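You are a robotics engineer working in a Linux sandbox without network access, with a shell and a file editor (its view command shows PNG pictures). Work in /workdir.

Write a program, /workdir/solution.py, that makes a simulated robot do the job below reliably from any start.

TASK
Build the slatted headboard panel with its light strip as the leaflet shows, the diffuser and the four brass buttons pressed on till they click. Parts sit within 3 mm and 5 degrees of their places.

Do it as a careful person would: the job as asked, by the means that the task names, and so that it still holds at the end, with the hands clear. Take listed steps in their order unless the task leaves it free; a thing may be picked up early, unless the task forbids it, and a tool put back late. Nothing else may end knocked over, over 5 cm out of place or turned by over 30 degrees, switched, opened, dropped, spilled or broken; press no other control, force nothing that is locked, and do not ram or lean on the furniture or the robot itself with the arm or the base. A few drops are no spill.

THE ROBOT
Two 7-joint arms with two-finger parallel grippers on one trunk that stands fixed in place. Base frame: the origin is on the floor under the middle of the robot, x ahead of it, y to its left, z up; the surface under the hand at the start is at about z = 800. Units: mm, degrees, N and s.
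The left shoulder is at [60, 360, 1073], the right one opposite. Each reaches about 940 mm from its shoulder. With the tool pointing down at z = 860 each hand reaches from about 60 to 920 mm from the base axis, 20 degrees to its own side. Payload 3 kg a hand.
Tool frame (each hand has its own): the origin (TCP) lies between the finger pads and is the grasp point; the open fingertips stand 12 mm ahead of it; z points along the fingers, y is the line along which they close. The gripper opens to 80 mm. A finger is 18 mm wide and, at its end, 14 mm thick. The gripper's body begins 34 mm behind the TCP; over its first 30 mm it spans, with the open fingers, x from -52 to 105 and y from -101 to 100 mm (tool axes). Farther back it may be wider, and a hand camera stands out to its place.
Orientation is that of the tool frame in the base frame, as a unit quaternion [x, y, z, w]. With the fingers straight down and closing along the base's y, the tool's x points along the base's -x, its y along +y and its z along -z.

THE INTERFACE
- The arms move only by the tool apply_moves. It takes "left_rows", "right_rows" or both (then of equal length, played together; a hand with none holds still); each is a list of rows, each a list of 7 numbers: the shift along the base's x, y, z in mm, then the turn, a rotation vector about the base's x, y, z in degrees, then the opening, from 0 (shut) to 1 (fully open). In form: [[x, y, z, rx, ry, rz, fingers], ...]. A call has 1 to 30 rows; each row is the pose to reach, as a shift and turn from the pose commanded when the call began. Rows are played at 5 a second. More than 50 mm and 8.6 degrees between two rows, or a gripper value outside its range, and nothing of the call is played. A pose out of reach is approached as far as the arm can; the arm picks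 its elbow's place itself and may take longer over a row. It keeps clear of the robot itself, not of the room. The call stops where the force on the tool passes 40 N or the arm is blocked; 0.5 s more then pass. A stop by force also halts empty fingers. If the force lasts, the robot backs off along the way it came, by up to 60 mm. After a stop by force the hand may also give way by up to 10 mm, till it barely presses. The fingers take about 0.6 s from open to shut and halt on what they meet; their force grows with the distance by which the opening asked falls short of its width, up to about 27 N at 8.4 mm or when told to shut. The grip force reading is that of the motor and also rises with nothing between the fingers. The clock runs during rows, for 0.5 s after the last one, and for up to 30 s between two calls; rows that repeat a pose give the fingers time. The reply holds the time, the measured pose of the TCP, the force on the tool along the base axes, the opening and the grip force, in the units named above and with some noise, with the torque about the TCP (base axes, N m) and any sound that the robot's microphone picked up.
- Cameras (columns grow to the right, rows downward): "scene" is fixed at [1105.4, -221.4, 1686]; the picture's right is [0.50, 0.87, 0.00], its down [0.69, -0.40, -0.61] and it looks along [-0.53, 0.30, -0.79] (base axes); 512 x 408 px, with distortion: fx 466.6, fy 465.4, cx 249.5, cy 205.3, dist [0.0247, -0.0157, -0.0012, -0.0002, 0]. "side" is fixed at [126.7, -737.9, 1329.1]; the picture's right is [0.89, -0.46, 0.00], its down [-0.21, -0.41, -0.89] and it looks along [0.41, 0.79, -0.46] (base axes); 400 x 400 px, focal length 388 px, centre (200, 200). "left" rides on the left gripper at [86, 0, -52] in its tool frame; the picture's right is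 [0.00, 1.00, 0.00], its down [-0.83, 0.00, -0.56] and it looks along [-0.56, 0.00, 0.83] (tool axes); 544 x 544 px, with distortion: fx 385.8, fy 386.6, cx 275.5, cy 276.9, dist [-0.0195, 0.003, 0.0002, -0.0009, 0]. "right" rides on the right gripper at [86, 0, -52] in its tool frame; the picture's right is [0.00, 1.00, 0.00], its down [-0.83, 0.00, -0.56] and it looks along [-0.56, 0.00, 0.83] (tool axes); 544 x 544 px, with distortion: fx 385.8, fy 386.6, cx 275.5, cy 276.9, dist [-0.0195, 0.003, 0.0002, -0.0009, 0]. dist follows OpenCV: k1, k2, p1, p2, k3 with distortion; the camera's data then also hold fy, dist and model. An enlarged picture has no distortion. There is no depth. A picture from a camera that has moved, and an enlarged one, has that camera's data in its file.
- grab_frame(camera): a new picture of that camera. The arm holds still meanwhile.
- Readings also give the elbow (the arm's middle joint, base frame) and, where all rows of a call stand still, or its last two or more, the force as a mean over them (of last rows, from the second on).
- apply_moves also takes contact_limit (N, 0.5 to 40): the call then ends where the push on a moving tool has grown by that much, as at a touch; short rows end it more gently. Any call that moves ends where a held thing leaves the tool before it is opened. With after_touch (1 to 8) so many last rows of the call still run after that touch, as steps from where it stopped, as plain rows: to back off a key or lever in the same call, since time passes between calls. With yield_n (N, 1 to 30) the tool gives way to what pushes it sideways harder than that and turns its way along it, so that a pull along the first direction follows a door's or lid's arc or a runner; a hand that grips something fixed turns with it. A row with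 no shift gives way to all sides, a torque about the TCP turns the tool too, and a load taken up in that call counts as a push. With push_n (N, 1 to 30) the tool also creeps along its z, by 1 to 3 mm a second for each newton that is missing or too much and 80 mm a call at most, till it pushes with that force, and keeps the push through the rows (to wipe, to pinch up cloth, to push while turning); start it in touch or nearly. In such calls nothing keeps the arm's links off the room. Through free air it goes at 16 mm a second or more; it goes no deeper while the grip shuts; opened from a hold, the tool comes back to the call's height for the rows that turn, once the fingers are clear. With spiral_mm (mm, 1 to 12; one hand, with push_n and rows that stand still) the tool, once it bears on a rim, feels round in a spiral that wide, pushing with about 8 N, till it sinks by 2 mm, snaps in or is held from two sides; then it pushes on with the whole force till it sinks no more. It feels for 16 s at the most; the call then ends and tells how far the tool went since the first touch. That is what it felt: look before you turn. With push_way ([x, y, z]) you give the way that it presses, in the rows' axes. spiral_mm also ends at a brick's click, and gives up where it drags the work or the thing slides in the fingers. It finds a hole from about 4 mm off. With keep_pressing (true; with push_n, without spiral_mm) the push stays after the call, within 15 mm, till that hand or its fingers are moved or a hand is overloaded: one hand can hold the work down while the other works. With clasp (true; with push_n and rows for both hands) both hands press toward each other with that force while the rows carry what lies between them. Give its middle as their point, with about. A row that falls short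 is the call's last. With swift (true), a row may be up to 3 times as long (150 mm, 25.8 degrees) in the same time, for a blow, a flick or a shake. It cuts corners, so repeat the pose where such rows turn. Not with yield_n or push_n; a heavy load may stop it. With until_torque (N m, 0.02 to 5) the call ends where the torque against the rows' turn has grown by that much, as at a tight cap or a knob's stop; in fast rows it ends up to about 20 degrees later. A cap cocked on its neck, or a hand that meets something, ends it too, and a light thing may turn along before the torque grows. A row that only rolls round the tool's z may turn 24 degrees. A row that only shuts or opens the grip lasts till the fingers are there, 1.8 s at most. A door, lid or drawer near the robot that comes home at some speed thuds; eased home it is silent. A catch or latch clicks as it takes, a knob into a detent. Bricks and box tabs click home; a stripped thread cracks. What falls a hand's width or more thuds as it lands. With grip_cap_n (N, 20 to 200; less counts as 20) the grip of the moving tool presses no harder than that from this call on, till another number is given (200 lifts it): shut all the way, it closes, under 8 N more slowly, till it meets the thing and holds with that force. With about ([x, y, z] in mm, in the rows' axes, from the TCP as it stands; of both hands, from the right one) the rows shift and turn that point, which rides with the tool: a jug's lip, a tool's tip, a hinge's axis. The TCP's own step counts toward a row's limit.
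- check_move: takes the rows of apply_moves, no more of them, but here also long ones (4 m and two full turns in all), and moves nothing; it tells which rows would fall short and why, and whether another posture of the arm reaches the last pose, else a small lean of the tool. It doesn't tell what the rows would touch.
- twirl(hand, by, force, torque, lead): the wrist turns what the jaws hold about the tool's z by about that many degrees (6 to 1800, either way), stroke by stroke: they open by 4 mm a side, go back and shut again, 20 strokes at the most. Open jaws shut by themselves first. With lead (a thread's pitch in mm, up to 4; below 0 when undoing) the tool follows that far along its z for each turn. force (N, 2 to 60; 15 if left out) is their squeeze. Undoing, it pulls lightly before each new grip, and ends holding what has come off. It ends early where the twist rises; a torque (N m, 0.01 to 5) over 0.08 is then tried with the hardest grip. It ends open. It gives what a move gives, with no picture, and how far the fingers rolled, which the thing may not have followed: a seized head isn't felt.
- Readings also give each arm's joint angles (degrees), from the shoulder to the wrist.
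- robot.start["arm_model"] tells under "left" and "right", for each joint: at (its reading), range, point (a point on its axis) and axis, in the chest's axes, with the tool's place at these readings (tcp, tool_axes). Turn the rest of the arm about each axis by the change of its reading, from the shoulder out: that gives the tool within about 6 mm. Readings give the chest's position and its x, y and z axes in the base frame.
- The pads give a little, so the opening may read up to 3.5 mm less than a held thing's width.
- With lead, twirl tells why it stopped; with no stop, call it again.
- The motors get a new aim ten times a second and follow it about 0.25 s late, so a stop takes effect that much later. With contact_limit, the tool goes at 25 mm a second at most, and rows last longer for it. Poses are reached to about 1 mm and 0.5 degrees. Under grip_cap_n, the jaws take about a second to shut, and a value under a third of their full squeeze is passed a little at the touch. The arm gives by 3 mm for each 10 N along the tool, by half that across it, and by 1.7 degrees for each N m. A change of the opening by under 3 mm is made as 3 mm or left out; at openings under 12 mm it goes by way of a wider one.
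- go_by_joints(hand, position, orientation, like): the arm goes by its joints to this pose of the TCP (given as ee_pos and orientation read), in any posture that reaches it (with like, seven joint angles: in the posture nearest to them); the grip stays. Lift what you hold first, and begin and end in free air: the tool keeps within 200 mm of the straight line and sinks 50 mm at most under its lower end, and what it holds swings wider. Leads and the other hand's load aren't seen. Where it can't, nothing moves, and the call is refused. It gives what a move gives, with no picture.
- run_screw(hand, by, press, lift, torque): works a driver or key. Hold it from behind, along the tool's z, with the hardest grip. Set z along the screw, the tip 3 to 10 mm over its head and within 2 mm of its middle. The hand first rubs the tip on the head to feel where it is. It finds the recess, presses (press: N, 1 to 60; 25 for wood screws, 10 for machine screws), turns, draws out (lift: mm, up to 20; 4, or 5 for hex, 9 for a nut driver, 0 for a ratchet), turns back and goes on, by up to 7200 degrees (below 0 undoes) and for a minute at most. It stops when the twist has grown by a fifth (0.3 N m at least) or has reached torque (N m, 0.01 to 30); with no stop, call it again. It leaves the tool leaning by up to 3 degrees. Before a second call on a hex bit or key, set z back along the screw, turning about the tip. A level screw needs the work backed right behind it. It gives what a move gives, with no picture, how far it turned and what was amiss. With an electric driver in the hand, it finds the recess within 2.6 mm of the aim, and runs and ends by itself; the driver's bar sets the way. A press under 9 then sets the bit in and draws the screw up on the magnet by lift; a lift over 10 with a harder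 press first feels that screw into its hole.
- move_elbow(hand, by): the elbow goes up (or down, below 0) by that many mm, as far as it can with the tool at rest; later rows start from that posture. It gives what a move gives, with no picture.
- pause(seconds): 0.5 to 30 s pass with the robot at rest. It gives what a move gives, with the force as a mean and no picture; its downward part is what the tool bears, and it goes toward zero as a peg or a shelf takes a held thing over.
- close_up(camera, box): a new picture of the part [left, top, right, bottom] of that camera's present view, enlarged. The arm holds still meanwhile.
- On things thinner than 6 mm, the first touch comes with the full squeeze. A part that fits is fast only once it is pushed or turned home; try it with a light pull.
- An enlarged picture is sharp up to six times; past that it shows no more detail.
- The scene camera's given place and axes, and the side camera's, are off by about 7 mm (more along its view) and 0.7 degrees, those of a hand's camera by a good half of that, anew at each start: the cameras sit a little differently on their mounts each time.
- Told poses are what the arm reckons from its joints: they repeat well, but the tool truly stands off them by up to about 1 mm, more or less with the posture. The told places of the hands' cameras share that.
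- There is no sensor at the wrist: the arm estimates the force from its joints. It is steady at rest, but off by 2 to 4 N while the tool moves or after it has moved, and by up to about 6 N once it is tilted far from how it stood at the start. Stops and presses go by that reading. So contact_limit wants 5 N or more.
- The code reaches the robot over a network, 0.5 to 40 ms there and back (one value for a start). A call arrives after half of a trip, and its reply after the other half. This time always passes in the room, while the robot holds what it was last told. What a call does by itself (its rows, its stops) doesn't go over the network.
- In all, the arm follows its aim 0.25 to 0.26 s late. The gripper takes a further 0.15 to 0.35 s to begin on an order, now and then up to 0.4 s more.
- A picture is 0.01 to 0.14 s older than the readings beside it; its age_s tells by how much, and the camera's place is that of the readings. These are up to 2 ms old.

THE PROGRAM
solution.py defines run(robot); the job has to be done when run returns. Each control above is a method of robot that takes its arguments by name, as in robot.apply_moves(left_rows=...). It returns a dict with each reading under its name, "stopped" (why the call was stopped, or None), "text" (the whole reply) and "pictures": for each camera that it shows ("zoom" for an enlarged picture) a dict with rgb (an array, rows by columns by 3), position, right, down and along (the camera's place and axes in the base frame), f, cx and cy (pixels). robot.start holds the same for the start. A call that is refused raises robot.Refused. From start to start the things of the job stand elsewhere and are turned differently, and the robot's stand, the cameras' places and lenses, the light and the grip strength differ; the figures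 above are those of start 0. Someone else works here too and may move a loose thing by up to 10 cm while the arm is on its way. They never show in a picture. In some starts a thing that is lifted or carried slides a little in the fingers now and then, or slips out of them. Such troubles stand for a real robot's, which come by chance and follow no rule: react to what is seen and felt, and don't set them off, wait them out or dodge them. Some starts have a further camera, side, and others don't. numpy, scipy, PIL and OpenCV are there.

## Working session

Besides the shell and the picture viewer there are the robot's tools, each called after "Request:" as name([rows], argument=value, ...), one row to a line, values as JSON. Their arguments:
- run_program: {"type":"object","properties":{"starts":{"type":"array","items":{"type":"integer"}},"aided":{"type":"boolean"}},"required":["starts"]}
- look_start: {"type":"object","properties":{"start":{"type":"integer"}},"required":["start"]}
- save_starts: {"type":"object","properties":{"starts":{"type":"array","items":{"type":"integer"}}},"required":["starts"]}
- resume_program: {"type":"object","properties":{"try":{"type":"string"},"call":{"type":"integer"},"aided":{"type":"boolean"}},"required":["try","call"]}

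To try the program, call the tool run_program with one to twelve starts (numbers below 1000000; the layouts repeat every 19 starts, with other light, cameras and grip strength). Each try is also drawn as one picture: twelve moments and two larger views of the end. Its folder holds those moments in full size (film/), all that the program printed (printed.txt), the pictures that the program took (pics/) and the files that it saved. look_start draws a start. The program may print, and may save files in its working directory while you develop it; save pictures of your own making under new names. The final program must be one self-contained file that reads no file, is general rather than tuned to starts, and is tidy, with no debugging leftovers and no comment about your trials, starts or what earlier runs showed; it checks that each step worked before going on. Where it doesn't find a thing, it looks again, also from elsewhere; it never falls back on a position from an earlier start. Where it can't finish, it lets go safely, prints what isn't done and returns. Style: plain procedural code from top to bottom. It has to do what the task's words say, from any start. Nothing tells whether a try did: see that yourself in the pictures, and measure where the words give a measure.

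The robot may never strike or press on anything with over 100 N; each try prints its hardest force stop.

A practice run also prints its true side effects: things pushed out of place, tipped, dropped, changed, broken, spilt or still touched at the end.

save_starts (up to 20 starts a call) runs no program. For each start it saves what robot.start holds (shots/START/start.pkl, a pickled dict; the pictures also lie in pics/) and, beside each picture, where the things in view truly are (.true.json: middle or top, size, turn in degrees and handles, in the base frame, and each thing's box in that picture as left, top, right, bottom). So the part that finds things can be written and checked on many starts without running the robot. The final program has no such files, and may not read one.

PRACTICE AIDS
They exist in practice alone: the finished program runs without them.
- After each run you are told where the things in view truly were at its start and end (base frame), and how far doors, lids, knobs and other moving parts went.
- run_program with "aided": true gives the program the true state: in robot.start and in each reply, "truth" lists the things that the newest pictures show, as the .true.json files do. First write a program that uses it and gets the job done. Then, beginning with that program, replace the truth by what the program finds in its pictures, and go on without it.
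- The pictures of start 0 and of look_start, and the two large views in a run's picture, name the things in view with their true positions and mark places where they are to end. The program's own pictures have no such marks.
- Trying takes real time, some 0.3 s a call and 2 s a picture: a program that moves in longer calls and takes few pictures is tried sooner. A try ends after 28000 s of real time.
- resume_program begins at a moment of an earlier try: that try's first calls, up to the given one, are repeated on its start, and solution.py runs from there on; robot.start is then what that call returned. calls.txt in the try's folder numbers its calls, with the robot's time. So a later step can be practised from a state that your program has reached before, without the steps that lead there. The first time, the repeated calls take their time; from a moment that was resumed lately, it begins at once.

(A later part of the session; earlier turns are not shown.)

```bash
cd /workdir && cat src/c_fit.py src/d_panel.py
```

```text
# ---------------------------------------------------------------- fitting shapes to pictures

def make_view(hand, picture, tool, gap):
    told = shift(*picture['position'])
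    left, _, right = np.linalg.svd(np.array([picture['right'], picture['down'], picture['along']]).T)
    told[:3, :3] = left @ right
    told = STATE['frame'][hand] @ told
    image = cv2.GaussianBlur(picture['rgb'].astype(np.float32), (0, 0), 0.7)
    return {'hand': hand, 'told': told, 'eye': told @ STATE['mount'][hand], 'tool': tool, 'gap': gap,
            'image': image, 'faint': 1.5 + 2 * np.median(length(np.diff(image, axis=1))),
            'focal': np.array([picture['f'], picture.get('fy') or picture['f']]),
            'centre': np.array([picture['cx'], picture['cy']]) - 0.5,
            'lens': np.zeros(5) if picture.get('dist') is None else np.array(picture['dist'])}


def pixels(view, points):
    """Where points given in the camera's frame lie in the picture."""
    x, y = (points[..., axis] / np.maximum(points[..., 2], 1) for axis in (0, 1))
    k1, k2, p1, p2, _ = view['lens']
    square = np.minimum(x * x + y * y, 2)
    scale = 1 + k1 * square + k2 * square ** 2
    bent = [x * scale + 2 * p1 * x * y + p2 * (square + 2 * x * x), y * scale + p1 * (square + 2 * y * y) + 2 * p2 * x * y]
    return view['centre'] + view['focal'] * np.stack(bent, -1)


def project(view, points):
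    return pixels(view, apply(inverse(view['eye']), points))


def ground_point(view, point, level):
    """Where the line of sight through the point meets this level."""
    eye = view['eye'][:3, 3]
    return eye + (point - eye) * (level - eye[2]) / (point[..., 2:] - eye[2])


def sample(image, spots):
    flat = spots.reshape(len(spots), -1, 2).astype(np.float32)
    values = cv2.remap(image, flat[..., 0], flat[..., 1], cv2.INTER_LINEAR, borderMode=cv2.BORDER_REPLICATE)
    return values.reshape(spots.shape[:-1] + image.shape[2:])


def behind(points, eye, pose, boxes, grow=-0.15):
    """Which points the boxes hide from the eye."""
    start = apply(inverse(pose), points)[:, None]
    ray = apply(inverse(pose), eye) - start + 1e-9
    a, b = (boxes[:, 0] - grow - start) / ray, (boxes[:, 1] + grow - start) / ray
    return (np.maximum(np.minimum(a, b).max(2), 0) < np.minimum(np.maximum(a, b).min(2), 1)).any(1)


def in_sight(view, points, things=()):
    """Which points are in the picture and hidden neither by the fingers nor by these things."""
    spots, eye = project(view, points), view['eye'][:3, 3]
    seen = (spots.min(1) > 4) & (spots.max(1) < view['image'].shape[0] - 5)
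    seen &= ~behind(points, eye, view['tool'], finger_boxes(view['gap'] + 1), 1)
    for thing in things:
        seen &= ~behind(points, eye, thing['pose'], SHAPES[thing['kind']]['boxes'])
    return seen


def visible_edges(view, kind, pose, others):
    """The samples of a shape's edges that this view shows, in the shape's frame."""
    eye, shape = apply(inverse(pose), view['eye'][:3, 3]), SHAPES[kind]
    if kind == 'button':
        edges = button_edges(eye)
    else:
        edges = np.vstack([shape['edges']] + [edge for post in shape['posts'] for edge in post_edges(eye, *post)])
        others = [{'kind': kind, 'pose': pose}, *others]
    ray = eye - edges[:, :3]
    across = length(np.cross(ray, edges[:, 3:])) > 0.25 * length(ray)
    return edges[across & in_sight(view, apply(pose, edges[:, :3]), others)]


def trace_edges(view, kind, pose, reach, others=()):
    """Samples the picture's contrast across each visible edge, reach mm to either side."""
    edges = visible_edges(view, kind, pose, others)
    if len(edges) < 3:
        return None
    relative = inverse(view['eye']) @ pose
    points = edges[:, :3]
    spots = pixels(view, apply(relative, points))
    along = pixels(view, apply(relative, points + 0.2 * edges[:, 3:])) - spots
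    along /= length(along)[:, None]
    normal = along[:, ::-1] * [-1, 1]
    scale = view['focal'][0] / np.maximum(apply(relative, points)[:, 2], 30)
    half = int(2 * min(max(reach * np.median(scale), 2), 70)) + 4
    steps = np.arange(-half - 1, half + 2) / 2
    grid = (spots[:, None, None] + steps[:, None, None] * normal[:, None, None]
            + np.array([-1.5, 0, 1.5])[:, None] * along[:, None, None])
    colours = sample(view['image'], grid).mean(2)
    contrast = length(colours[:, 2:] - colours[:, :-2])
    crest = (contrast / (maximum_filter1d(contrast, 7, axis=1) + 1e-6)) ** 4
    moved = [pixels(view, apply(relative @ twist(0.01 * step), points)) for step in np.eye(6)]
    slopes = np.stack([((other - spots) * normal).sum(1) / 0.01 for other in moved], 1)
    return {'view': view, 'points': points, 'lengthwise': abs(edges[:, 3]) > 0.99, 'spots': spots, 'normal': normal, 'scale': scale, 'half': half,
            'contrast': contrast, 'ridge': crest * contrast ** 2 / (contrast ** 2 + view['faint'] ** 2), 'slopes': slopes}


def nearest_crests(trace, reach):
    """Offset in pixels, and weight, of the likeliest crest near each edge sample."""
    contrast, half = trace['contrast'], trace['half']
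    steps = np.arange(-half + 1, half) / 2
    peak = (contrast[:, 1:-1] >= contrast[:, 2:]) & (contrast[:, 1:-1] >= contrast[:, :-2])
    width = np.maximum(0.6 * reach * trace['scale'], 1.0)[:, None]
    merit = peak * np.minimum(contrast[:, 1:-1], 20) * np.exp(-0.5 * (steps / width) ** 2)
    rows, best = np.arange(len(merit)), merit.argmax(1)
    before, at, after = (contrast[rows, best + step] for step in range(3))
    offset = steps[best] + 0.25 * (before - after) / np.minimum(before - 2 * at + after, -1e-6)
    return offset, (merit.max(1) > 1.2) * np.minimum(at / 12, 1)


def traces_of(views, kind, pose, reach, others):
    traces = [trace_edges(view, kind, pose, reach, others) for view in views]
    return [trace for trace in traces if trace]


def search_pose(views, kind, pose, spread, others=()):
    """The pose, within about this spread of shifts and turns, whose edges meet most contrast."""
    spread = np.array(spread, float)
    size = SHAPES[kind]['size']
    sweeps = spread * [1, 1, 1, size[1] / 115, size[0] / 170, size[0] / 170]
    traces = traces_of(views, kind, pose, 2.2 * sweeps.max(), others)
    if not traces:
        return pose
    random = np.random.default_rng(0)
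    elite, cover = np.zeros((1, 6)), np.diag(spread ** 2)
    coarseness = min(800 ** (-sweeps.max() / sweeps.sum()), 0.1)
    for stage in range(5 if coarseness > 0.02 else 2):
        tries = elite[random.integers(len(elite), size=800)] + random.multivariate_normal(np.zeros(6), cover, 800)
        tries = np.vstack([elite, tries])
        score = -0.5 * ((tries / (spread + 1e-6)) ** 2).sum(1)
        for trace in traces:
            ridge = gaussian_filter1d(trace['ridge'], max(coarseness * 0.65 ** stage * trace['half'], 1.2), axis=1)
            ridge = np.pad(ridge - ridge.mean(1, keepdims=True), ((0, 0), (1, 1)))
            index = np.clip(2 * trace['slopes'] @ tries.T + trace['half'] + 1.5, 0, ridge.shape[1] - 1).astype(int)
            score += np.take_along_axis(ridge, index, 1).sum(0)
        elite = tries[np.argsort(-score)[:25]]
        cover = 0.3 * np.cov(elite.T) + 0.1 * cover
    return pose @ twist(elite[0])


def polish_pose(views, kind, pose, spread, others=(), reaches=(2, 1.2, 0.8)):
    """Least squares on the nearest crests; the spread says how far the given pose is trusted."""
    firmness, total = 1 / (np.array(spread, float) + 1e-4) ** 2, np.zeros(6)
    for reach in reaches:
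        traces = traces_of(views, kind, pose, reach, others)
        if not traces:
            break
        offset, weight = np.hstack([nearest_crests(trace, reach) for trace in traces])
        slopes = np.vstack([trace['slopes'] for trace in traces])
        noise = np.hstack([np.maximum(0.2 * reach * trace['scale'], 0.4) for trace in traces])
        step = np.zeros(6)
        for _ in range(5):
            trust = weight / (noise ** 2 + (offset - slopes @ step) ** 2) / 4
            step = np.linalg.solve((slopes.T * trust) @ slopes + np.diag(firmness),
                                   slopes.T @ (trust * offset) - firmness * total)
        pose, total = pose @ twist(step), total + step
    return pose


def support(views, kind, pose, others=()):
    """How clearly (0 to 1) the pictures show each visible edge sample, and which samples run lengthwise."""
    values, lengthwise = [np.zeros(0)], [np.zeros(0, bool)]
    for trace in traces_of(views, kind, pose, 1, others):
        slack = int(round(2 * max(0.75, 0.3 * np.median(trace['scale']))))
        values.append(trace['ridge'][:, trace['half'] - slack:trace['half'] + slack + 1].max(1))
        lengthwise.append(trace['lengthwise'])
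    return np.hstack(values), np.hstack(lengthwise)


def clarity(views, kind, pose, others=()):
    """How far the pictures bear out both the long and the short edges of a shape."""
    values, lengthwise = support(views, kind, pose, others)
    return np.sqrt(np.prod([group.sum() / (len(group) + 1) for group in (values[lengthwise], values[~lengthwise])]))


def fit_pose(views, kind, pose, spread, others=()):
    return polish_pose(views, kind, search_pose(views, kind, pose, spread, others), spread, others)


def top_view(view, middle, half, step, others=()):
    """The picture laid onto a level square, rows along x. Also returns the points, and which are in sight."""
    offsets = np.arange(-half, half + step / 2, step)
    points = lattice(middle[0] + offsets, middle[1] + offsets, [middle[2]]).reshape(len(offsets), -1, 3)
    coarse = points[::4, ::4]
    seen = in_sight(view, ground_point(view, coarse.reshape(-1, 3), TABLE_LEVEL), others).reshape(coarse.shape[:2]).astype(np.uint8)
    seen = cv2.resize(cv2.erode(seen, None), points.shape[:2], interpolation=cv2.INTER_NEAREST) > 0
    return sample(view['image'], project(view, points)), points, seen


# ---------------------------------------------------------------- the panel and the cameras' mounts

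def spot_panel(view, middle):
    """The panel is the dark rectangle with a bright rim. Returns its rough pose, or None."""
    step, half = 3.0, 420
    image, _, seen = top_view(view, middle, half, step)
    light = np.log(image.mean(2) + 8)
    best_score, best_pose = 0.25, None
    for yaw in range(-90, 90, 3):
        spin = cv2.getRotationMatrix2D((half / step, half / step), -yaw, 1)
        turned, shown = (cv2.warpAffine(layer.astype(np.float32), spin, seen.shape) for layer in (light, seen))
        inner = cv2.blur(turned, (96, 66))
        rough = np.sqrt(np.maximum(cv2.blur(turned ** 2, (96, 66)) - inner ** 2, 0))
        long_rim, short_rim = cv2.blur(turned, (100, 3)), cv2.blur(turned, (3, 70))
        rims = [np.roll(long_rim, way * 37, 0) for way in (-1, 1)] + [np.roll(short_rim, way * 52, 1) for way in (-1, 1)]
        score = (0.5 * np.min(rims, 0) + 0.5 * np.mean(rims, 0) - inner - rough) * (cv2.blur(shown, (104, 74)) > 0.9)
        row, column = np.unravel_index(score.argmax(), score.shape)
        if score.max() > best_score:
            best_score = score.max()
            best_pose = shift(*middle) @ turn(z=yaw) @ shift(row * step - half, column * step - half)
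    return best_pose


def calibrate(hand, views, panel):
    """Finds how the hand's camera sits on its mount, and the panel's pose as this hand reckons it."""
    poses = [fit_pose([view], 'panel', panel, (6, 6, 4, 0.4, 0.4, 0.8)) for view in views]
    good = [support([view], 'panel', pose)[0].sum() > 60 for view, pose in zip(views, poses)]
    views, poses = ([item for item, keep in zip(items, good) if keep] for items in (views, poses))
    if len(views) < 3:
        return None
    spread = np.array([6, 6, 6, 0.6, 0.6, 0.6, 20, 20, 5, 0.02, 0.02, 3] + [0.3, 0.3, 0.3, 0.04, 0.04, 0.04] * len(views))
    values = np.zeros(len(spread))

    def relative(values, index):
        eye = views[index]['told'] @ twist(values[:6] + values[12 + 6 * index:18 + 6 * index])
        return inverse(eye) @ panel @ twist(values[6:12])

    for reach in (1.5, 1.5, 1):
        traces = [trace_edges(view, 'panel', pose, reach) for view, pose in zip(views, poses)]
        offset, weight = np.hstack([nearest_crests(trace, reach) for trace in traces])

        def misses(values):
            return np.hstack([((pixels(trace['view'], apply(relative(values, index), trace['points']))
                                - trace['spots']) * trace['normal']).sum(1) for index, trace in enumerate(traces)]) - offset

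        for noise in (5, 1.5, 0.5, 0.4):
            miss = misses(values)
            slopes = np.stack([(misses(values + 0.01 * step) - miss) / 0.01 for step in np.eye(len(values))], 1)
            trust = weight / (noise ** 2 + miss ** 2) / 2
            values -= np.linalg.solve((slopes.T * trust) @ slopes + np.diag(spread ** -2.0),
                                      slopes.T @ (trust * miss) + values / spread ** 2)
        poses = [view['eye'] @ relative(values, index) for index, view in enumerate(views)]
    STATE['mount'][hand] = twist(values[:6])
    for view in views:
        view['eye'] = view['told'] @ STATE['mount'][hand]
    STATE['dbg'] = values, miss, weight  #DBG
    return panel @ twist(values[6:12])
```

```bash
cd /workdir && cat src/e_find.py src/f_buttons.py
```

```text
# ---------------------------------------------------------------- the bench as a relief map

CELL = 2.0
MAP_CORNER = np.array([-500.0, -900.0])
MAP_CELLS = (550, 900)
TALL_THINGS = 330.0  # the hands keep out of the far side of the bench, from this x on


def make_thing(kind, pose):
    return {'kind': kind, 'pose': pose, 'placed': False}


def skin(boxes, step):
    """Points all over the faces of these boxes."""
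    points = []
    for low, high in boxes:
        axes = [np.linspace(a, b, int(np.ceil((b - a) / step)) + 1) for a, b in zip(low, high)]
        points += [lattice(*[axis[[0, -1]] if i == flat else axis for i, axis in enumerate(axes)]) for flat in range(3)]
    return np.vstack(points)


def cells(points):
    index = np.rint((points[..., :2] - MAP_CORNER) / CELL).astype(int)
    return tuple(np.clip(index[..., axis], 0, MAP_CELLS[axis] - 1) for axis in (0, 1))


def relief(things):
    """The height of the highest surface in each cell."""
    heights = np.full(MAP_CELLS, TABLE_LEVEL, np.float32)
    for thing in things:
        for low, high in SHAPES[thing['kind']]['boxes']:
            corners = apply(thing['pose'], lattice(*zip(low, high)))
            for face in ((0, 1, 3, 2), (4, 5, 7, 6), (0, 1, 5, 4), (2, 3, 7, 6), (0, 2, 6, 4), (1, 3, 7, 5)):
                raise_face(heights, corners[list(face)])
    return heights


def raise_face(heights, corners):
    normal = np.cross(corners[1] - corners[0], corners[3] - corners[0])
    if abs(normal[2]) < 0.2 * length(normal):
        return
    rows, columns = cells(corners)
    window = heights[rows.min():rows.max() + 1, columns.min():columns.max() + 1]
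    inside = np.zeros(window.shape, np.uint8)
    cv2.fillConvexPoly(inside, np.stack([columns - columns.min(), rows - rows.min()], 1).astype(np.int32), 1)
    x, y = (np.indices(window.shape).T + [rows.min(), columns.min()]).T * CELL + (MAP_CORNER - corners[0, :2])[:, None, None]
    level = np.minimum(corners[0, 2] - (normal[0] * x + normal[1] * y) / normal[2], corners[:, 2].max())
    np.maximum(window, np.where(inside, level, TABLE_LEVEL), out=window)


def stance(kind, pose):
    """The part's frame rolled in quarter turns till z points up, and the part's size along those axes."""
    quarter = int(np.argmax([(pose @ turn(x=90 * count))[2, 2] for count in range(4)]))
    size = SHAPES[kind]['size']
    return pose @ turn(x=90 * quarter), size[[0, 2, 1]] if quarter % 2 else size


LEANS = lattice(range(-30, 31, 3), range(-24, 25))
LEAN_TURNS = Rotation.from_euler('xy', LEANS, degrees=True).as_matrix()


def resting_pose(heights, frame, size):
    """How a bar of this size would come to lie, with the place and heading of the frame."""
    flat = shift(*frame[:2, 3]) @ turn(z=heading(frame[:, 0]))
    sole = lattice(np.linspace(-0.49, 0.49, 41), [-0.42, 0, 0.42], [-0.5]) * size
    floor = heights[cells(apply(flat, sole))]
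    if np.ptp(floor) < 0.5:
        return shift(z=floor.max() + size[2] / 2) @ flat
    soles = apply(flat, sole @ LEAN_TURNS.transpose(0, 2, 1))
    levels = (heights[cells(soles)] - soles[..., 2]).max(1)
    best = np.argmin(levels + 0.02 * abs(LEANS).sum(1))
    return shift(z=levels[best]) @ flat @ turn(y=LEANS[best, 1]) @ turn(x=LEANS[best, 0])


# ---------------------------------------------------------------- finding the parts
# A shade is (brightness, redness, yellowness) in logarithms, relative to the work board.

SHADES = {
    'table': ((-0.1, 0.20, 0.15), (0.55, 0.04, 0.04)),
    'board': ((-0.2, 0.0, 0.0), (0.70, 0.04, 0.04)),
    'panel': ((-1.05, 0.11, 0.04), (0.20, 0.06, 0.06)),
    'batten': ((-0.68, 0.12, 0.06), (0.30, 0.05, 0.05)),
    'channel': ((-0.1, 0.12, 0.05), (0.45, 0.055, 0.055)),
    'strip': ((0.48, 0.09, 0.12), (0.32, 0.12, 0.30)),
    'diffuser': ((0.55, 0.04, 0.02), (0.30, 0.07, 0.07)),
    'oak slat': ((-0.1, 0.34, 0.46), (0.45, 0.08, 0.10)),
    'walnut slat': ((-0.55, 0.29, 0.15), (0.35, 0.09, 0.08)),
    'rail': ((-0.1, 0.34, 0.46), (0.45, 0.08, 0.10)),
}
BAR_FAMILIES = (('rail', 'batten'), ('oak slat', 'walnut slat', 'channel', 'diffuser'), ('strip',))


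def colours_at(views, points, others=()):
    """The colours of the points, once for each view that shows them."""
    return [sample(view['image'], project(view, points)[None])[0][in_sight(view, points, others)] for view in views]


def board_colour(views):
    return np.median(np.vstack(colours_at(views, lattice([-122, -128, -134], range(-100, 101, 10), [BOARD_LEVEL]))), 0)


def shade_of(view, colours):
    red, green, blue = np.moveaxis(np.log((np.maximum(colours, 0) + 3) / (STATE['tint'][view['hand']] + 3)), -1, 0)
    return np.stack([(red + green + blue) / 3, red - green, green - blue], -1)


def likeness(shades, name):
    mean, spread = SHADES[name]
    return (1 / (1 + (((shades - mean) / spread) ** 2).sum(-1) ** 2 / 16)).astype(np.float32)


def off_board(points):
    return (abs(points[..., :2] - [-40, 0]) - [170, 450]).max(-1)


def on_bench(points, margin=0):
    return (points[..., 0] > -235) & (points[..., 0] < TALL_THINGS - margin) & (abs(points[..., 1]) < 620)


def foreground(view, middle, half, others):
    """How unlike the bare floor each point around the middle looks, the points, and which are in sight."""
    image, points, seen = top_view(view, (*middle[:2], 0), half, CELL, others)
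    shades = shade_of(view, cv2.blur(image, (2, 2)))
    on_board = off_board(ground_point(view, points, BOARD_LEVEL))
    on_panel = (abs(points[..., :2]) - [105, 150]).max(-1)
    bare = np.max([likeness(shades, 'table') * (on_board > -5), likeness(shades, 'board') * (on_board < 5),
                   likeness(shades, 'panel') * (on_panel < 5)], 0)
    return ((1 - bare) * seen * on_bench(points)).astype(np.float32), points, seen


def spot_bars(view, odd, points, size, heights):
    """Rough poses of the patches of this size in a foreground map."""
    centre, long, wide = (len(odd) - 1) / 2, int(size[0] / CELL), int(size[1] / CELL)
    best, best_yaw = np.zeros(odd.shape), np.zeros(odd.shape)
    for yaw in np.arange(0, 180, 480 / size[0]):
        spin = cv2.getRotationMatrix2D((centre, centre), -yaw, 1)
        turned = cv2.warpAffine(odd, spin, odd.shape)
        inner, flank, cap = (cv2.blur(turned, kernel) for kernel in ((wide, long), (3, long), (wide, 6)))
        flanks = np.roll(flank, wide // 2 + 7, 1) + np.roll(flank, -wide // 2 - 7, 1)
        caps = np.roll(cap, long // 2 + 7, 0) + np.roll(cap, -long // 2 - 7, 0)
        score = cv2.warpAffine(inner - 0.3 * flanks - 0.2 * caps, spin, odd.shape, flags=cv2.WARP_INVERSE_MAP | 1)
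        best_yaw[score > best] = yaw
        best = np.maximum(best, score)
    poses, tips = [], [(-size[0] / 2, 0, 0), (size[0] / 2, 0, 0)]
    while best.max() > 0.35 and len(poses) < 12:
        peak = np.unravel_index(best.argmax(), best.shape)
        flat = shift(*points[peak]) @ turn(z=best_yaw[peak])
        local = abs(apply(inverse(flat), points))
        best[(local[..., 0] < 0.6 * size[0]) & (local[..., 1] < 0.5 * size[1] + 8)] = 0
        ends = apply(flat, tips)
        for _ in range(3):
            pose = resting_pose(heights, shift(*ends.mean(0)) @ turn(z=heading(ends[1] - ends[0])), size)
            ends = ground_point(view, ends, apply(pose, tips)[:, 2:])
        poses.append(pose)
    return poses


def colour_match(views, kind, pose, others=()):
    """How well (0 to 1) the upper face has this kind's colour."""
    frame, size = stance(kind, pose)
    across = 0.36 if kind == 'strip' else 0.15
    points = apply(frame, lattice(np.linspace(-0.46, 0.46, 25), [-across, across], [0.5]) * size)
    match = np.hstack([likeness(shade_of(view, colours), kind) for view, colours in zip(views, colours_at(views, points, others))])
    return match.mean() if len(match) > 5 else 0.0


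def fit_resting(views, kind, pose, heights, others=()):
    """Fits a bar that lies on the side that it lies on in this pose: across, lengthwise, then all over."""
    for give in ((0, 3.5, 0, 0, 0, 2), (12, 0, 0, 0, 0, 0), (1, 1.2, 0.5, 0.5, 0.2, 0.6)):
        frame, size = stance(kind, pose)
        pose = resting_pose(heights, frame, size) @ inverse(frame) @ pose
        frame = stance(kind, pose)[0]
        if tilt_of(frame) > 0.5 and give[1]:
            give = np.add(give, (0, 0, 1, 3, 0.7, 0))
        spread = abs(np.kron(np.eye(2), (inverse(pose) @ frame)[:3, :3])) @ give
        pose = search_pose(views, kind, pose, spread, others)
    return polish_pose(views, kind, pose, spread, others)


def fit_bar(views, kind, rough, heights, others=()):
    """Tries the bar on each of its sides, and free of the floor where that fits poorly."""
    frame = stance(kind, rough)[0]
    best, best_merit = rough, 0.0
    for roll in (0, 90, -90, 180, 0):
        for yaw in (0, 180) if kind == 'rail' else (0,):
            pose = fit_resting(views, kind, frame @ turn(z=yaw) @ turn(x=roll), heights, others)
            merit = clarity(views, kind, pose, others) - 0.03 * (roll != 0) - 0.03 * (roll == 180)
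            if merit > best_merit:
                best, best_merit = pose, merit
        if not 0.25 < best_merit < 0.82:
            return best
        frame = stance(kind, best)[0]
    if best_merit < 0.62:
        pose = fit_pose(views, kind, best, (4, 4, 4, 8, 3, 2), others)
        if clarity(views, kind, pose, others) > best_merit + 0.18:
            return pose
    return best


def overlap(a, b):
    """The share of a's axis that runs through b."""
    axis = apply(inverse(b['pose']) @ a['pose'], lattice(np.linspace(-0.45, 0.45, 15), [0], [0]) * SHAPES[a['kind']]['size'])
    return (abs(axis) < SHAPES[b['kind']]['size'] / 2 + [0, 4, 2]).all(1).mean()


def find_bars(views, kinds, middle, half, known=()):
    """The bars of these kinds that the views show around the middle, apart from the known things."""
    heights, others, guesses = relief([*STATE['fixed'], *known]), [*STATE['screens'], *known], []
    for view in views:
        odd, points, _ = foreground(view, middle, half, others)
        for family in BAR_FAMILIES:
            wanted = [kind for kind in family if kind in kinds]
            for pose in spot_bars(view, odd, points, SHAPES[wanted[-1]]['size'], heights) if wanted else ():
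                for guess in (make_thing(kind, pose) for kind in wanted):
                    explained = any(other['clarity'] > 0.8 and overlap(guess, other) > 0.6 for other in guesses)
                    if not explained and colour_match([view], guess['kind'], pose) > 0.4:
                        guess['pose'] = fit_bar(views, guess['kind'], pose, heights, others)
                        guess['colour'] = colour_match(views, guess['kind'], guess['pose'], others)
                        guess['clarity'] = clarity(views, guess['kind'], guess['pose'], others) * min(guess['colour'] + 0.3, 1)
                        guesses.append(guess)
    STATE['dbg'] = guesses  #DBG
    found = []
    for guess in sorted(guesses, key=lambda guess: -guess['clarity'] - 0.2 * guess['colour']):
        if guess['clarity'] > 0.45 and guess['colour'] > 0.5 and not any(overlap(guess, other) > 0.3 for other in [*found, *known]):
            found.append(guess)
    return found


def brass(shades):
    return (np.clip((shades[..., 2] - 0.45) / 0.2, 0, 1) * (shades[..., 1] > 0.1)).astype(np.float32)


def brass_view(view):
    """The view with its colours weighed so that brass stands out and its glints don't."""
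    image = (shade_of(view, view['image']) * [20, 30, 100]).astype(np.float32)
    return {**view, 'image': image, 'faint': 3 + 2 * np.median(length(np.diff(image, axis=1)))}


def spot_buttons(view, middle, half, others):
    """Points on the lines of sight to round, brass-coloured patches."""
    image, points, seen = top_view(view, (*middle[:2], BOARD_LEVEL), half, 1.0, others)
    match = brass(shade_of(view, image)) * seen * on_bench(points, 60)
    radius = length(lattice(*[range(-18, 19)] * 2)).reshape(37, 37)
    disc, ring = radius < 8.5, (radius > 14) & (radius < 18)
    score = cv2.filter2D(match, -1, (disc / disc.sum() - ring / ring.sum()).astype(np.float32))
    spots = []
    while score.max() > 0.4 and len(spots) < 8:
        spots.append(points[np.unravel_index(score.argmax(), score.shape)])
        score[length(points - spots[-1]) < 15] = 0
    return spots


def fit_button(views, place, others=()):
    """Tries the button standing, lying, leaning and upside down. Returns the best pose."""
    leans = [(0, 0), (180, 0)] + [(lean, yaw) for lean in (45, 90, 135) for yaw in range(0, 360, 45)]
    best, best_merit = shift(*place), -np.inf
    for lean, yaw in leans:
        pose = shift(*place) @ turn(z=yaw) @ turn(y=lean)
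        pose = search_pose(views, 'button', pose, (2, 2, 2, 0, 0, 0), others)
        give = 1 if lean % 180 == 0 else 15
        pose = polish_pose(views, 'button', pose, (2, 2, 2, give, give, 0), others, (3, 2, 1.2, 0.8))
        merit = (support(views, 'button', pose, others)[0] - 0.55).sum() + 2 * (lean == 0)
        if merit > best_merit:
            best, best_merit = pose, merit
    return best


def find_buttons(views, middle, half, known=()):
    """The buttons that the views show around the middle, apart from the known things."""
    heights, others = relief([*STATE['fixed'], *known]), [*STATE['screens'], *known]
    tinted, found = [brass_view(view) for view in views], []
    for view in views:
        for spot in spot_buttons(view, middle, half, others):
            for _ in range(2):
                spot = ground_point(view, spot, heights[cells(spot)] + 8)
            if any(length(spot - other['pose'][:3, 3]) < 10 for other in found):
                continue
            button = make_thing('button', fit_button(tinted, spot, others))
            values = support(tinted, 'button', button['pose'], others)[0]
            button['clarity'] = values.sum() / (len(values) + 3)
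            core = button['pose'][:3, 3] + lattice(*[(-4, 0, 4)] * 3)
            shades = np.vstack([shade_of(view, colours) for view, colours in zip(views, colours_at(views, core, others))])
            button['colour'] = brass(shades).sum() / (len(shades) + 1)
            if button['clarity'] > 0.5 and button['colour'] > 0.6 and all(apart(button['pose'], other['pose'])[0] > 10 for other in found):
                found.append(button)
    return found
```

```bash
cd /workdir && cat src/g_arm.py src/h_survey.py
```

```text
# ---------------------------------------------------------------- moving the arms

DOWN = turn(y=180)
CAMERA_PLACE = np.array([86.0, 0.0, -52.0])
CAMERA_ANGLE = 34.2
FINGER_POINTS = skin(finger_boxes(0)[:4], 3)
BODY_POINTS = np.vstack([
    skin([box(-21, 21, -101, 101, -46, -34), box(-52, -28, -18, 18, -60, -46), box(70, 106, -16, 16, -66, -42)], 7),
    skin([box(-32, 32, -103, 103, -110, -56), box(0, 110, -16, 16, -95, -66)], 14),
    *[circle(0, 0, z, 56, 20)[:, :3] for z in range(-280, -119, 20)]])
WRIST_POINTS = np.vstack([circle(0, 0, z, np.sqrt(62 ** 2 - z ** 2))[:, :3] for z in (-60, -45, -25, 0, 30)])


def reading(hand, name):
    return STATE['reply'][f'{hand}_{name}']


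def tool_pose(hand):
    pose = shift(*reading(hand, 'ee_pos'))
    pose[:3, :3] = Rotation.from_quat(reading(hand, 'orientation')).as_matrix()
    return STATE['frame'][hand] @ pose


def in_base(hand, pose):
    return inverse(STATE['frame'][hand]) @ pose


def from_shoulder(hand, point):
    return point - apply(STATE['frame'][hand], [60, 360 * SIDE[hand], 1073])


def lean_and_yaw(hand, tool):
    """The tool's lean from straight down, its yaw as the wrist has to take it, and the wrist's middle yaw."""
    axis = np.cross([0, 0, -1], tool[:3, 2])
    lean = axis / max(length(axis), 1e-9) * np.degrees(np.arctan2(length(axis), -tool[2, 2]))
    middle = heading(from_shoulder(hand, tool[:3, 3] - 207 * tool[:3, 2])) - 45 * SIDE[hand]
    yaw = heading((turn(*-lean) @ tool @ DOWN)[:, 0])
    return lean, middle + (yaw - middle + 180) % 360 - 180, middle


def wrist_and_forearm(hand, tool):
    """Roughly where the wrist lies from the shoulder, and how the forearm points, with the elbow up."""
    approach = tool[:3, 2]
    forearm = flange = from_shoulder(hand, tool[:3, 3] - 207 * approach)
    for _ in range(3):
        outward = forearm - (forearm @ approach) * approach
        wrist = flange - 88 * outward / length(outward)
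        span = length(wrist)
        up = np.array([0, 0, 1]) - wrist[2] * wrist / span ** 2
        bend = np.arccos(np.clip((span ** 2 + 393 ** 2 - 327 ** 2) / (2 * span * 393), -1, 1)) + np.radians(12)
        forearm = np.cos(bend) * wrist / span - np.sin(bend) * up / length(up)
    return wrist, forearm


def reach(hand, tool):
    """Roughly by how many mm the pose lies inside what the arm reaches."""
    wrist, forearm = wrist_and_forearm(hand, tool)
    _, yaw, middle = lean_and_yaw(hand, tool)
    return min(length(wrist) - 213, 715 - length(wrist), 3 * (160 - abs(yaw - middle)),
               3 * np.degrees(np.arccos(forearm @ tool[:3, 2])))


def between(hand, start, waypoints, step=45.0):
    """The poses of the rows that lead through these waypoints."""
    poses = []
    for goal in waypoints:
        (lean_a, yaw_a, _), (lean_b, yaw_b, _) = lean_and_yaw(hand, start), lean_and_yaw(hand, goal)
        swing = abs(yaw_b - yaw_a) + length(lean_b - lean_a)
        count = int(np.ceil(max(apart(start, goal)[0] / step, swing / 8, 0.01)))
        for share in np.arange(1, count + 1) / count:
            poses.append(shift(*(start + share * (goal - start))[:3, 3]) @ turn(*(lean_a + share * (lean_b - lean_a)))
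                         @ turn(z=yaw_a + share * (yaw_b - yaw_a)) @ DOWN)
        start = goal
    return poses


def play(hand, poses, **options):
    """Sends one call of rows, and counts the clicks heard."""
    start = in_base(hand, STATE['aim'][hand])
    rows = [[*(pose - start)[:3, 3], *turn_vector(pose @ inverse(start)), STATE['opening'][hand] / 80]
            for pose in (in_base(hand, pose) for pose in poses)]
    STATE['reply'] = STATE['robot'].apply_moves(**{f'{hand}_rows': np.array(rows).tolist()}, **options)
    STATE['aim'][hand] = poses[-1]
    STATE['clicks'] += any(line.startswith('heard') and ('snap' in line or 'click' in line)
                           for line in STATE['reply']['text'].splitlines())
    dbg_reply(hand, options)  #DBG


def move(hand, waypoints, step=45.0, **options):
    """Moves along straight lines. Returns whether the hand got to the end."""
    poses = between(hand, STATE['aim'][hand], waypoints, step)
    poses.append(poses[-1])
    for first in range(0, len(poses), 30):
        play(hand, poses[first:first + 30], **options)
        aim, stopped = STATE['aim'][hand], STATE['reply']['stopped']
        if not stopped and not options and max(apart(tool_pose(hand), aim)) > 1.2:
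            play(hand, [aim] * 3)
        distance, angle = apart(tool_pose(hand), aim)
        if stopped or distance > 4 or angle > 3:
            if not options: dbg('SHORT', hand, aim[:3, 3].round(), distance, angle, stopped, reading(hand, 'joint angles'), reach(hand, aim))  #DBG
            STATE['aim'][hand] = tool_pose(hand)
            return False
        if not options:
            miss = inverse(aim) @ tool_pose(hand)
            STATE['aim'][hand] = aim @ twist((1 if distance > 1.5 else 0.4) * np.r_[miss[:3, 3], turn_vector(miss)])
    return True


def set_fingers(hand, opening):
    STATE['opening'][hand] = opening
    play(hand, [STATE['aim'][hand]] * 2)


def obstacles(without=()):
    """Relief maps of everything on the bench: one for the fingers, and a wider one for the rest of the hand."""
    parts = [part for part in STATE['parts'] if not any(part is other for other in without)]
    heights = np.maximum(relief(STATE['fixed'] + STATE['screens'][:1] + parts), STATE['clutter'])
    return cv2.dilate(heights, np.ones((3, 3))), cv2.dilate(heights, np.ones((7, 7)))


def overhang_gap(points):
    """How far the points stay from the drill's nose, less a margin."""
    gaps = [np.inf]
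    for drill in STATE['screens'][1:]:
        x, y, z = apply(inverse(drill['pose']), points).T
        gaps += [np.max([np.hypot(x, y) - radius, foot - z, z - top], 0).min() for _, _, radius, foot, top in SHAPES['drill']['posts']]
    return min(gaps) - 12


def clearance(maps, hand, tool, gap, load=()):
    """How far the fingers, the hand, the wrist and the points of the load stay from what is on the bench."""
    finger = FINGER_POINTS + [0, gap / 2, 0]
    fingers = apply(tool, np.vstack([finger, finger * [1, -1, 1]]))
    wrist = wrist_and_forearm(hand, tool)[0] - from_shoulder(hand, np.zeros(3))
    rest = np.vstack([apply(tool, np.vstack([BODY_POINTS, *load])), wrist + WRIST_POINTS])
    above = min((points[:, 2] - heights[cells(points)]).min() for points, heights in zip((fingers, rest), maps))
    return min(above, overhang_gap(np.vstack([fingers[::5], rest])))


def raised(pose, level):
    return shift(z=max(level - pose[2, 3], 0)) @ pose


def route(hand, goal, part):
    """The waypoints of the lowest way to the goal that is clear and in reach, or None."""
    start, maps, gap = STATE['aim'][hand], obstacles([part]), max(STATE['opening'][hand], reading(hand, 'finger_gap'))
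    load = [apply(part['hold'], skin(SHAPES[part['kind']]['boxes'], 8))] if part else []
    wanted = min(18, *(clearance(maps, hand, pose, gap, load) - 1 for pose in (start, goal)))
    best, best_fault = None, 10 * max(wanted, 3)
    for back_out, detour, come_in in ((0, 0, 0), (0, -90, 0), (0, 70, 0), (-80, 0, 0), (0, 0, -80), (-80, 0, -80), (0, -180, 0)):
        leave, arrive = shift(x=back_out) @ start, shift(x=come_in) @ goal
        for level in (-100, 70, 100, 140, 200, 260, 330):
            a, b = raised(leave, level), raised(arrive, level)
            straight = between(hand, a, [b], 20)
            ways = [leave, a] + [shift(x=detour) @ straight[len(straight) // 2]] * (detour != 0) + [b, arrive, goal]
            ways = [way for way, last in zip(ways, [start] + ways) if max(apart(way, last)) > 1e-3] or [goal]
            poses = between(hand, start, ways, 20)
            fault = shortfall = max(0, *(3 - reach(hand, pose) for pose in poses))
            for pose in poses:
                if fault < best_fault:
                    fault = max(fault, shortfall + 10 * (wanted - clearance(maps, hand, pose, gap, load)))
            if fault == 0:
                return ways
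            if fault < best_fault:
                best, best_fault = ways, fault
    dbg('POOR ROUTE', hand, best_fault, start[:3, 3].round(), goal[:3, 3].round())  #DBG
    return best


def unwind(hand, part):
    """Brings the shoulder's joints back to their middle where the arm has wound itself round them."""
    joints, tool = reading(hand, 'joint angles'), STATE['aim'][hand]
    if abs(joints[2]) < 55:
        return
    ways = route(hand, raised(shift(x=min(0, 20 - tool[0, 3])) @ tool, 130), part)
    if ways and move(hand, ways):
        pose = in_base(hand, STATE['aim'][hand])
        like = [-SIDE[hand] * heading(from_shoulder(hand, tool[:3, 3])), 10, 0, joints[3], 0, joints[5], joints[6]]
        with suppress(STATE['robot'].Refused):
            STATE['reply'] = STATE['robot'].go_by_joints(hand=hand, position=pose[:3, 3].tolist(), like=[float(angle) for angle in like],
                                                         orientation=Rotation.from_matrix(pose[:3, :3]).as_quat().tolist())
        dbg('UNWIND', hand, joints, reading(hand, 'joint angles'), apart(tool_pose(hand), STATE['aim'][hand]))  #DBG
        STATE['aim'][hand] = tool_pose(hand)


def travel(hand, goal, part=None):
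    """Takes the hand, and the part in it, to the goal. Returns whether it got there."""
    for _ in range(2):
        unwind(hand, part)
        ways = route(hand, goal, part)
        if ways and move(hand, ways):
            return True
        if not ways or STATE['reply']['stopped']:
            break
    return False


def park(hand):
    """Takes the hand out of the way, to its own side."""
    goal = STATE['frame'][hand] @ shift(330, 640 * SIDE[hand], 1180) @ turn(z=20 * SIDE[hand]) @ DOWN
    if apart(STATE['aim'][hand], goal)[0] > 20 and not travel(hand, goal):
        move(hand, [raised(STATE['aim'][hand], goal[2, 3]), goal])


def take_turn(hand):
    """Only one hand works over the bench at a time."""
    park(other_hand(hand))
    STATE['hand'] = hand


def other_hand(hand):
    return HANDS[hand == HANDS[0]]


# ---------------------------------------------------------------- looking

def snap(hand):
    STATE['reply'] = {**STATE['reply'], **STATE['robot'].grab_frame(camera=hand)}
    return make_view(hand, STATE['reply']['pictures'][hand], tool_pose(hand), reading(hand, 'finger_gap'))


def view_pose(point, distance, yaw, tilt):
    """The tool's pose for a look at the point, which then lies a little above the picture's middle."""
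    attitude = turn(z=yaw) @ turn(y=CAMERA_ANGLE - tilt - 6) @ DOWN
    sight = apply(turn(z=yaw) @ turn(y=-tilt), [0, 0, -1])
    return shift(*(point - distance * sight - apply(attitude, CAMERA_PLACE))) @ attitude


def find_viewpoint(hand, point, distance, yaw, tilt, maps):
    """The pose nearest to the wanted look that is clear, in reach and not screened."""
    changes = lattice((0, 40, 90), (0, -20, 20, -40, 40, -70, 70), (0, -10, 10, -20, 20, -32))
    for farther, swing, nod in changes[np.argsort(abs(changes) @ [0.3, 0.7, 1], kind='stable')]:
        tool = view_pose(point, distance + farther, yaw + swing, tilt + nod)
        screened = any(behind(np.array([point]), apply(tool, CAMERA_PLACE), screen['pose'], SHAPES[screen['kind']]['boxes'], 4)[0]
                       for screen in STATE['screens'] if point[2] < 100)
        if not screened and reach(hand, tool) > 25 and clearance(maps, hand, tool, 80) > 25:
            return tool
    return None


def look(hand, point, looks):
    """Pictures of the point; each look is (distance, swing from the arm's own direction, tilt)."""
    take_turn(hand)
    STATE['opening'][hand] = 80
    views, maps, point = [], obstacles(), np.array(point, float)
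    goals = [find_viewpoint(hand, point, distance, heading(from_shoulder(hand, point)) + swing, tilt, maps)
             for distance, swing, tilt in looks]
    goals = [goal for goal in goals if goal is not None]
    while goals:
        yaw = lean_and_yaw(hand, STATE['aim'][hand])[1]
        if travel(hand, goals.pop(int(np.argmin([abs(lean_and_yaw(hand, goal)[1] - yaw) for goal in goals])))):
            views.append(snap(hand))
    return views


def looking_hand(point):
    """The hand that is at work, unless the point lies much better for the other one."""
    spans = {hand: length(from_shoulder(hand, point)[:2]) for hand in HANDS}
    hand = STATE['hand']
    return hand if spans[hand] < max(800, spans[other_hand(hand)]) else other_hand(hand)


# ---------------------------------------------------------------- getting to know the bench

WANTED = {'batten': 2, 'channel': 1, 'strip': 1, 'diffuser': 1, 'oak slat': 4, 'walnut slat': 2, 'rail': 2, 'button': 4}
ZONES = ((20, 350), (10, -340), (-90, 0))
FAR_ZONES = ((-110, 470), (170, 430), (-110, -480), (140, -450), (90, 120), (90, -120), (-130, 200), (-130, -200))


def change_frame(hand, panel):
    """From now on this hand's poses are given in the frame of the panel."""
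    STATE['frame'][hand] = inverse(panel) @ STATE['frame'][hand]
    STATE['aim'][hand] = inverse(panel) @ STATE['aim'][hand]


def find_panel():
    """Looks for the panel from high above. Returns the view that shows it, or None."""
    for hand, y in (('left', 80), ('right', -80), ('left', 300), ('right', -300)):
        take_turn(hand)
        middle = np.array([530, y, 800 - TABLE_LEVEL])
        move(hand, [view_pose(middle, 500, 0, 8)])
        view = snap(hand)
        panel = spot_panel(view, middle)
        if panel is not None:
            panel = fit_pose([view], 'panel', panel, (4, 4, 0, 0, 0, 2))
            if clarity([view], 'panel', panel) > 0.4:
                for each in HANDS:
                    change_frame(each, panel)
                return {**view, **{key: inverse(panel) @ view[key] for key in ('told', 'eye', 'tool')}}
    return None


def measure_screen(views, screen, spread):
    pose = search_pose(views, screen['kind'], screen['pose'], spread)
    screen['pose'] = fit_pose(views, screen['kind'], pose, np.divide(spread, 3))
    dbg(screen['kind'], screen['pose'][:3, 3])  #DBG


def calibrate_hand(hand):
    for distance in (330, 370):
        views = look(hand, (0, 0, 0), [(distance, -65, 25), (distance, 0, 38), (distance, 65, 25)])
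        across = np.cross([0, 0, 1], from_shoulder(hand, np.zeros(3)))
        for way in (-90, 90):
            views += look(hand, way * across / length(across), [(distance + 60, 0, 5)])
        panel = calibrate(hand, views, np.eye(4))
        if panel is not None:
            dbg('calibrated', hand, len(views), STATE['dbg'][0][:12], np.median(abs(STATE['dbg'][1])))  #DBG
            STATE['tint'][hand] = board_colour([{**view, **{key: inverse(panel) @ view[key] for key in ('eye', 'tool')}} for view in views])
            change_frame(hand, panel)
            return True
    return False


def note_clutter(views, middle, half):
    """Whatever else lies beside the board counts as an obstacle, about as high as it is wide."""
    maps = [foreground(view, middle, half, STATE['screens'] + STATE['parts']) for view in views]
    points, seen = maps[0][1], np.sum([seen for _, _, seen in maps], 0)
    odd = (np.sum([odd > 0.7 for odd, _, _ in maps], 0) >= np.maximum(seen, 1)) & (off_board(points) > 4)
    odd = cv2.morphologyEx(odd.astype(np.uint8), cv2.MORPH_OPEN, np.ones((6, 6)))
    odd = cv2.morphologyEx(odd, cv2.MORPH_CLOSE, np.ones((6, 6)))
    count, labels = cv2.connectedComponents(odd)
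    radius = cv2.distanceTransform(odd, cv2.DIST_L2, 3) * CELL
    for label in range(1, count):
        STATE['clutter'][cells(points[labels == label])] = TABLE_LEVEL + min(2.4 * radius[labels == label].max(), 90)


def note_part(part):
    """Adds a part to those known; of each kind only the likeliest are kept."""
    size = SHAPES[part['kind']]['size'] / 2 + 16
    around = apply(part['pose'], lattice(*[np.arange(-half, half, 1.3) for half in size[:2]], [0]))
    STATE['clutter'][cells(around[around[:, 0] < TALL_THINGS])] = TABLE_LEVEL
    STATE['parts'].append(part)
    same = sorted(parts_of(part['kind']), key=lambda other: -other['clarity'] - other['placed'])
    for extra in same[WANTED[part['kind']]:]:
        forget(extra)


def forget(part):
    STATE['parts'] = [other for other in STATE['parts'] if other is not part]


def parts_of(kind):
    return [part for part in STATE['parts'] if part['kind'] == kind]


def find_parts(views, kinds, middle, half, known):
    bars = find_bars(views, kinds, middle, half, known)
    return bars + (find_buttons(views, middle, half, [*known, *bars]) if 'button' in kinds else [])


def scan(middle, kinds, distance=450):
    """Looks over a zone of the bench and notes the parts of these kinds. Returns the views."""
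    middle = np.array([*middle, BOARD_LEVEL], float)
    hand = min(HANDS, key=lambda hand: length(from_shoulder(hand, middle)) - 150 * (hand == STATE['hand']))
    views = look(hand, middle, [(distance, -35, 16), (distance, 35, 16)])
    sure = [part for part in STATE['parts'] if part['placed'] or part['clarity'] > 0.7 or part['kind'] not in kinds]
    for part in find_parts(views, kinds, middle, 0.62 * distance, sure):
        rivals = [other for other in STATE['parts'] if overlap(part, other) > 0.3]
        if all(other['clarity'] < part['clarity'] for other in rivals):
            for other in rivals:
                forget(other)
            note_part(part)
    dbg_parts('scan')  #DBG
    return views


def survey():
    """Finds the panel, calibrates both hands on it and takes stock of the parts. Returns whether that worked."""
    for hand in HANDS:
        move(hand, [raised(STATE['aim'][hand], 1200)])
    view = find_panel()
    if view is None:
        return False
    STATE['fixed'] = [make_thing('panel', np.eye(4)), make_thing('jig', np.eye(4))]
    STATE['clutter'][int((TALL_THINGS - MAP_CORNER[0]) / CELL):] = 400
    STATE['screens'] = leaflet, drill = [make_thing('leaflet', shift(158, 0, TABLE_LEVEL)),
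                                         make_thing('drill', shift(180, 380, 180) @ turn(y=90))]
    measure_screen([view], leaflet, (15, 20, 0, 0, 0, 3))
    for hand, zone in zip(HANDS, ZONES):
        if not calibrate_hand(hand):
            return False
        if hand == 'left':
            measure_screen(look(hand, apply(drill['pose'], [0, 0, 60]), [(300, -35, 30), (300, 35, 30)]), drill, (4, 15, 20, 2, 0, 0))
        views = scan(zone, WANTED)
        if views:
            note_clutter(views, np.add(zone, (80, 0)), 260)
    measure_screen(scan(ZONES[2], WANTED), leaflet, (6, 9, 0, 0, 0, 1.5))
    return True


def inspect(part):
    """Takes a close look at a loose part and renews what is known of it. Returns whether it is still about there."""
    kind, place = part['kind'], part['pose'][:3, 3]
    size = SHAPES[kind]['size'][0]
    distance = max(1.15 * size + 60, 170)
    for _ in range(2):
        views = look(looking_hand(place), place, [(distance, -35, 26), (distance, 35, 26)])
        others = [other for other in STATE['parts'] if other is not part and (other['placed'] or other['kind'] != kind)]
        found = find_parts(views, [kind], place, size / 2 + 100, others)
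        if not found:
            break
        nearest = min(found, key=lambda other: length(other['pose'][:3, 3] - place) - 150 * other['clarity'])
        for other in STATE['parts']:
            if other is not part and other['kind'] == kind and overlap(nearest, other) > 0.5:
                forget(other)
        part.update(nearest)
        forget(part)
        note_part(part)
        dbg_part('inspect', part)  #DBG
        if len(views) == 2 and length(part['pose'][:3, 3] - place) < 40:
            return True
        place = part['pose'][:3, 3]
    if not found:
        forget(part)
    return bool(found)


def locate(kind, seat):
    """A loose part of this kind, freshly measured. Searches the whole bench where none is known."""
    zones = [(zone, 450) for zone in ZONES] + [(zone, 320) for zone in FAR_ZONES]
    if kind in STATE['last seen']:
        zones.insert(0, (STATE['last seen'][kind], 320))
    for zone in [None] + zones:
        if zone:
            scan(zone[0], [kind], zone[1])
        loose = [part for part in parts_of(kind) if not part['placed']]
        for part in sorted(loose, key=lambda part: awkwardness(part, seat)):
            STATE['last seen'][kind] = part['pose'][:2, 3]
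            if inspect(part):
                return part
    return None


def awkwardness(part, seat):
    """Parts that lie on the panel or are doubtful come last or first as they should."""
    place = part['pose'][:3, 3]
    on_panel = (abs(place[:2]) < [125, 170]).all()
    return length(place - seat[:3, 3]) - 2000 * on_panel + 1000 * (part['clarity'] < 0.6) + 300 * part.get('failures', 0)
```

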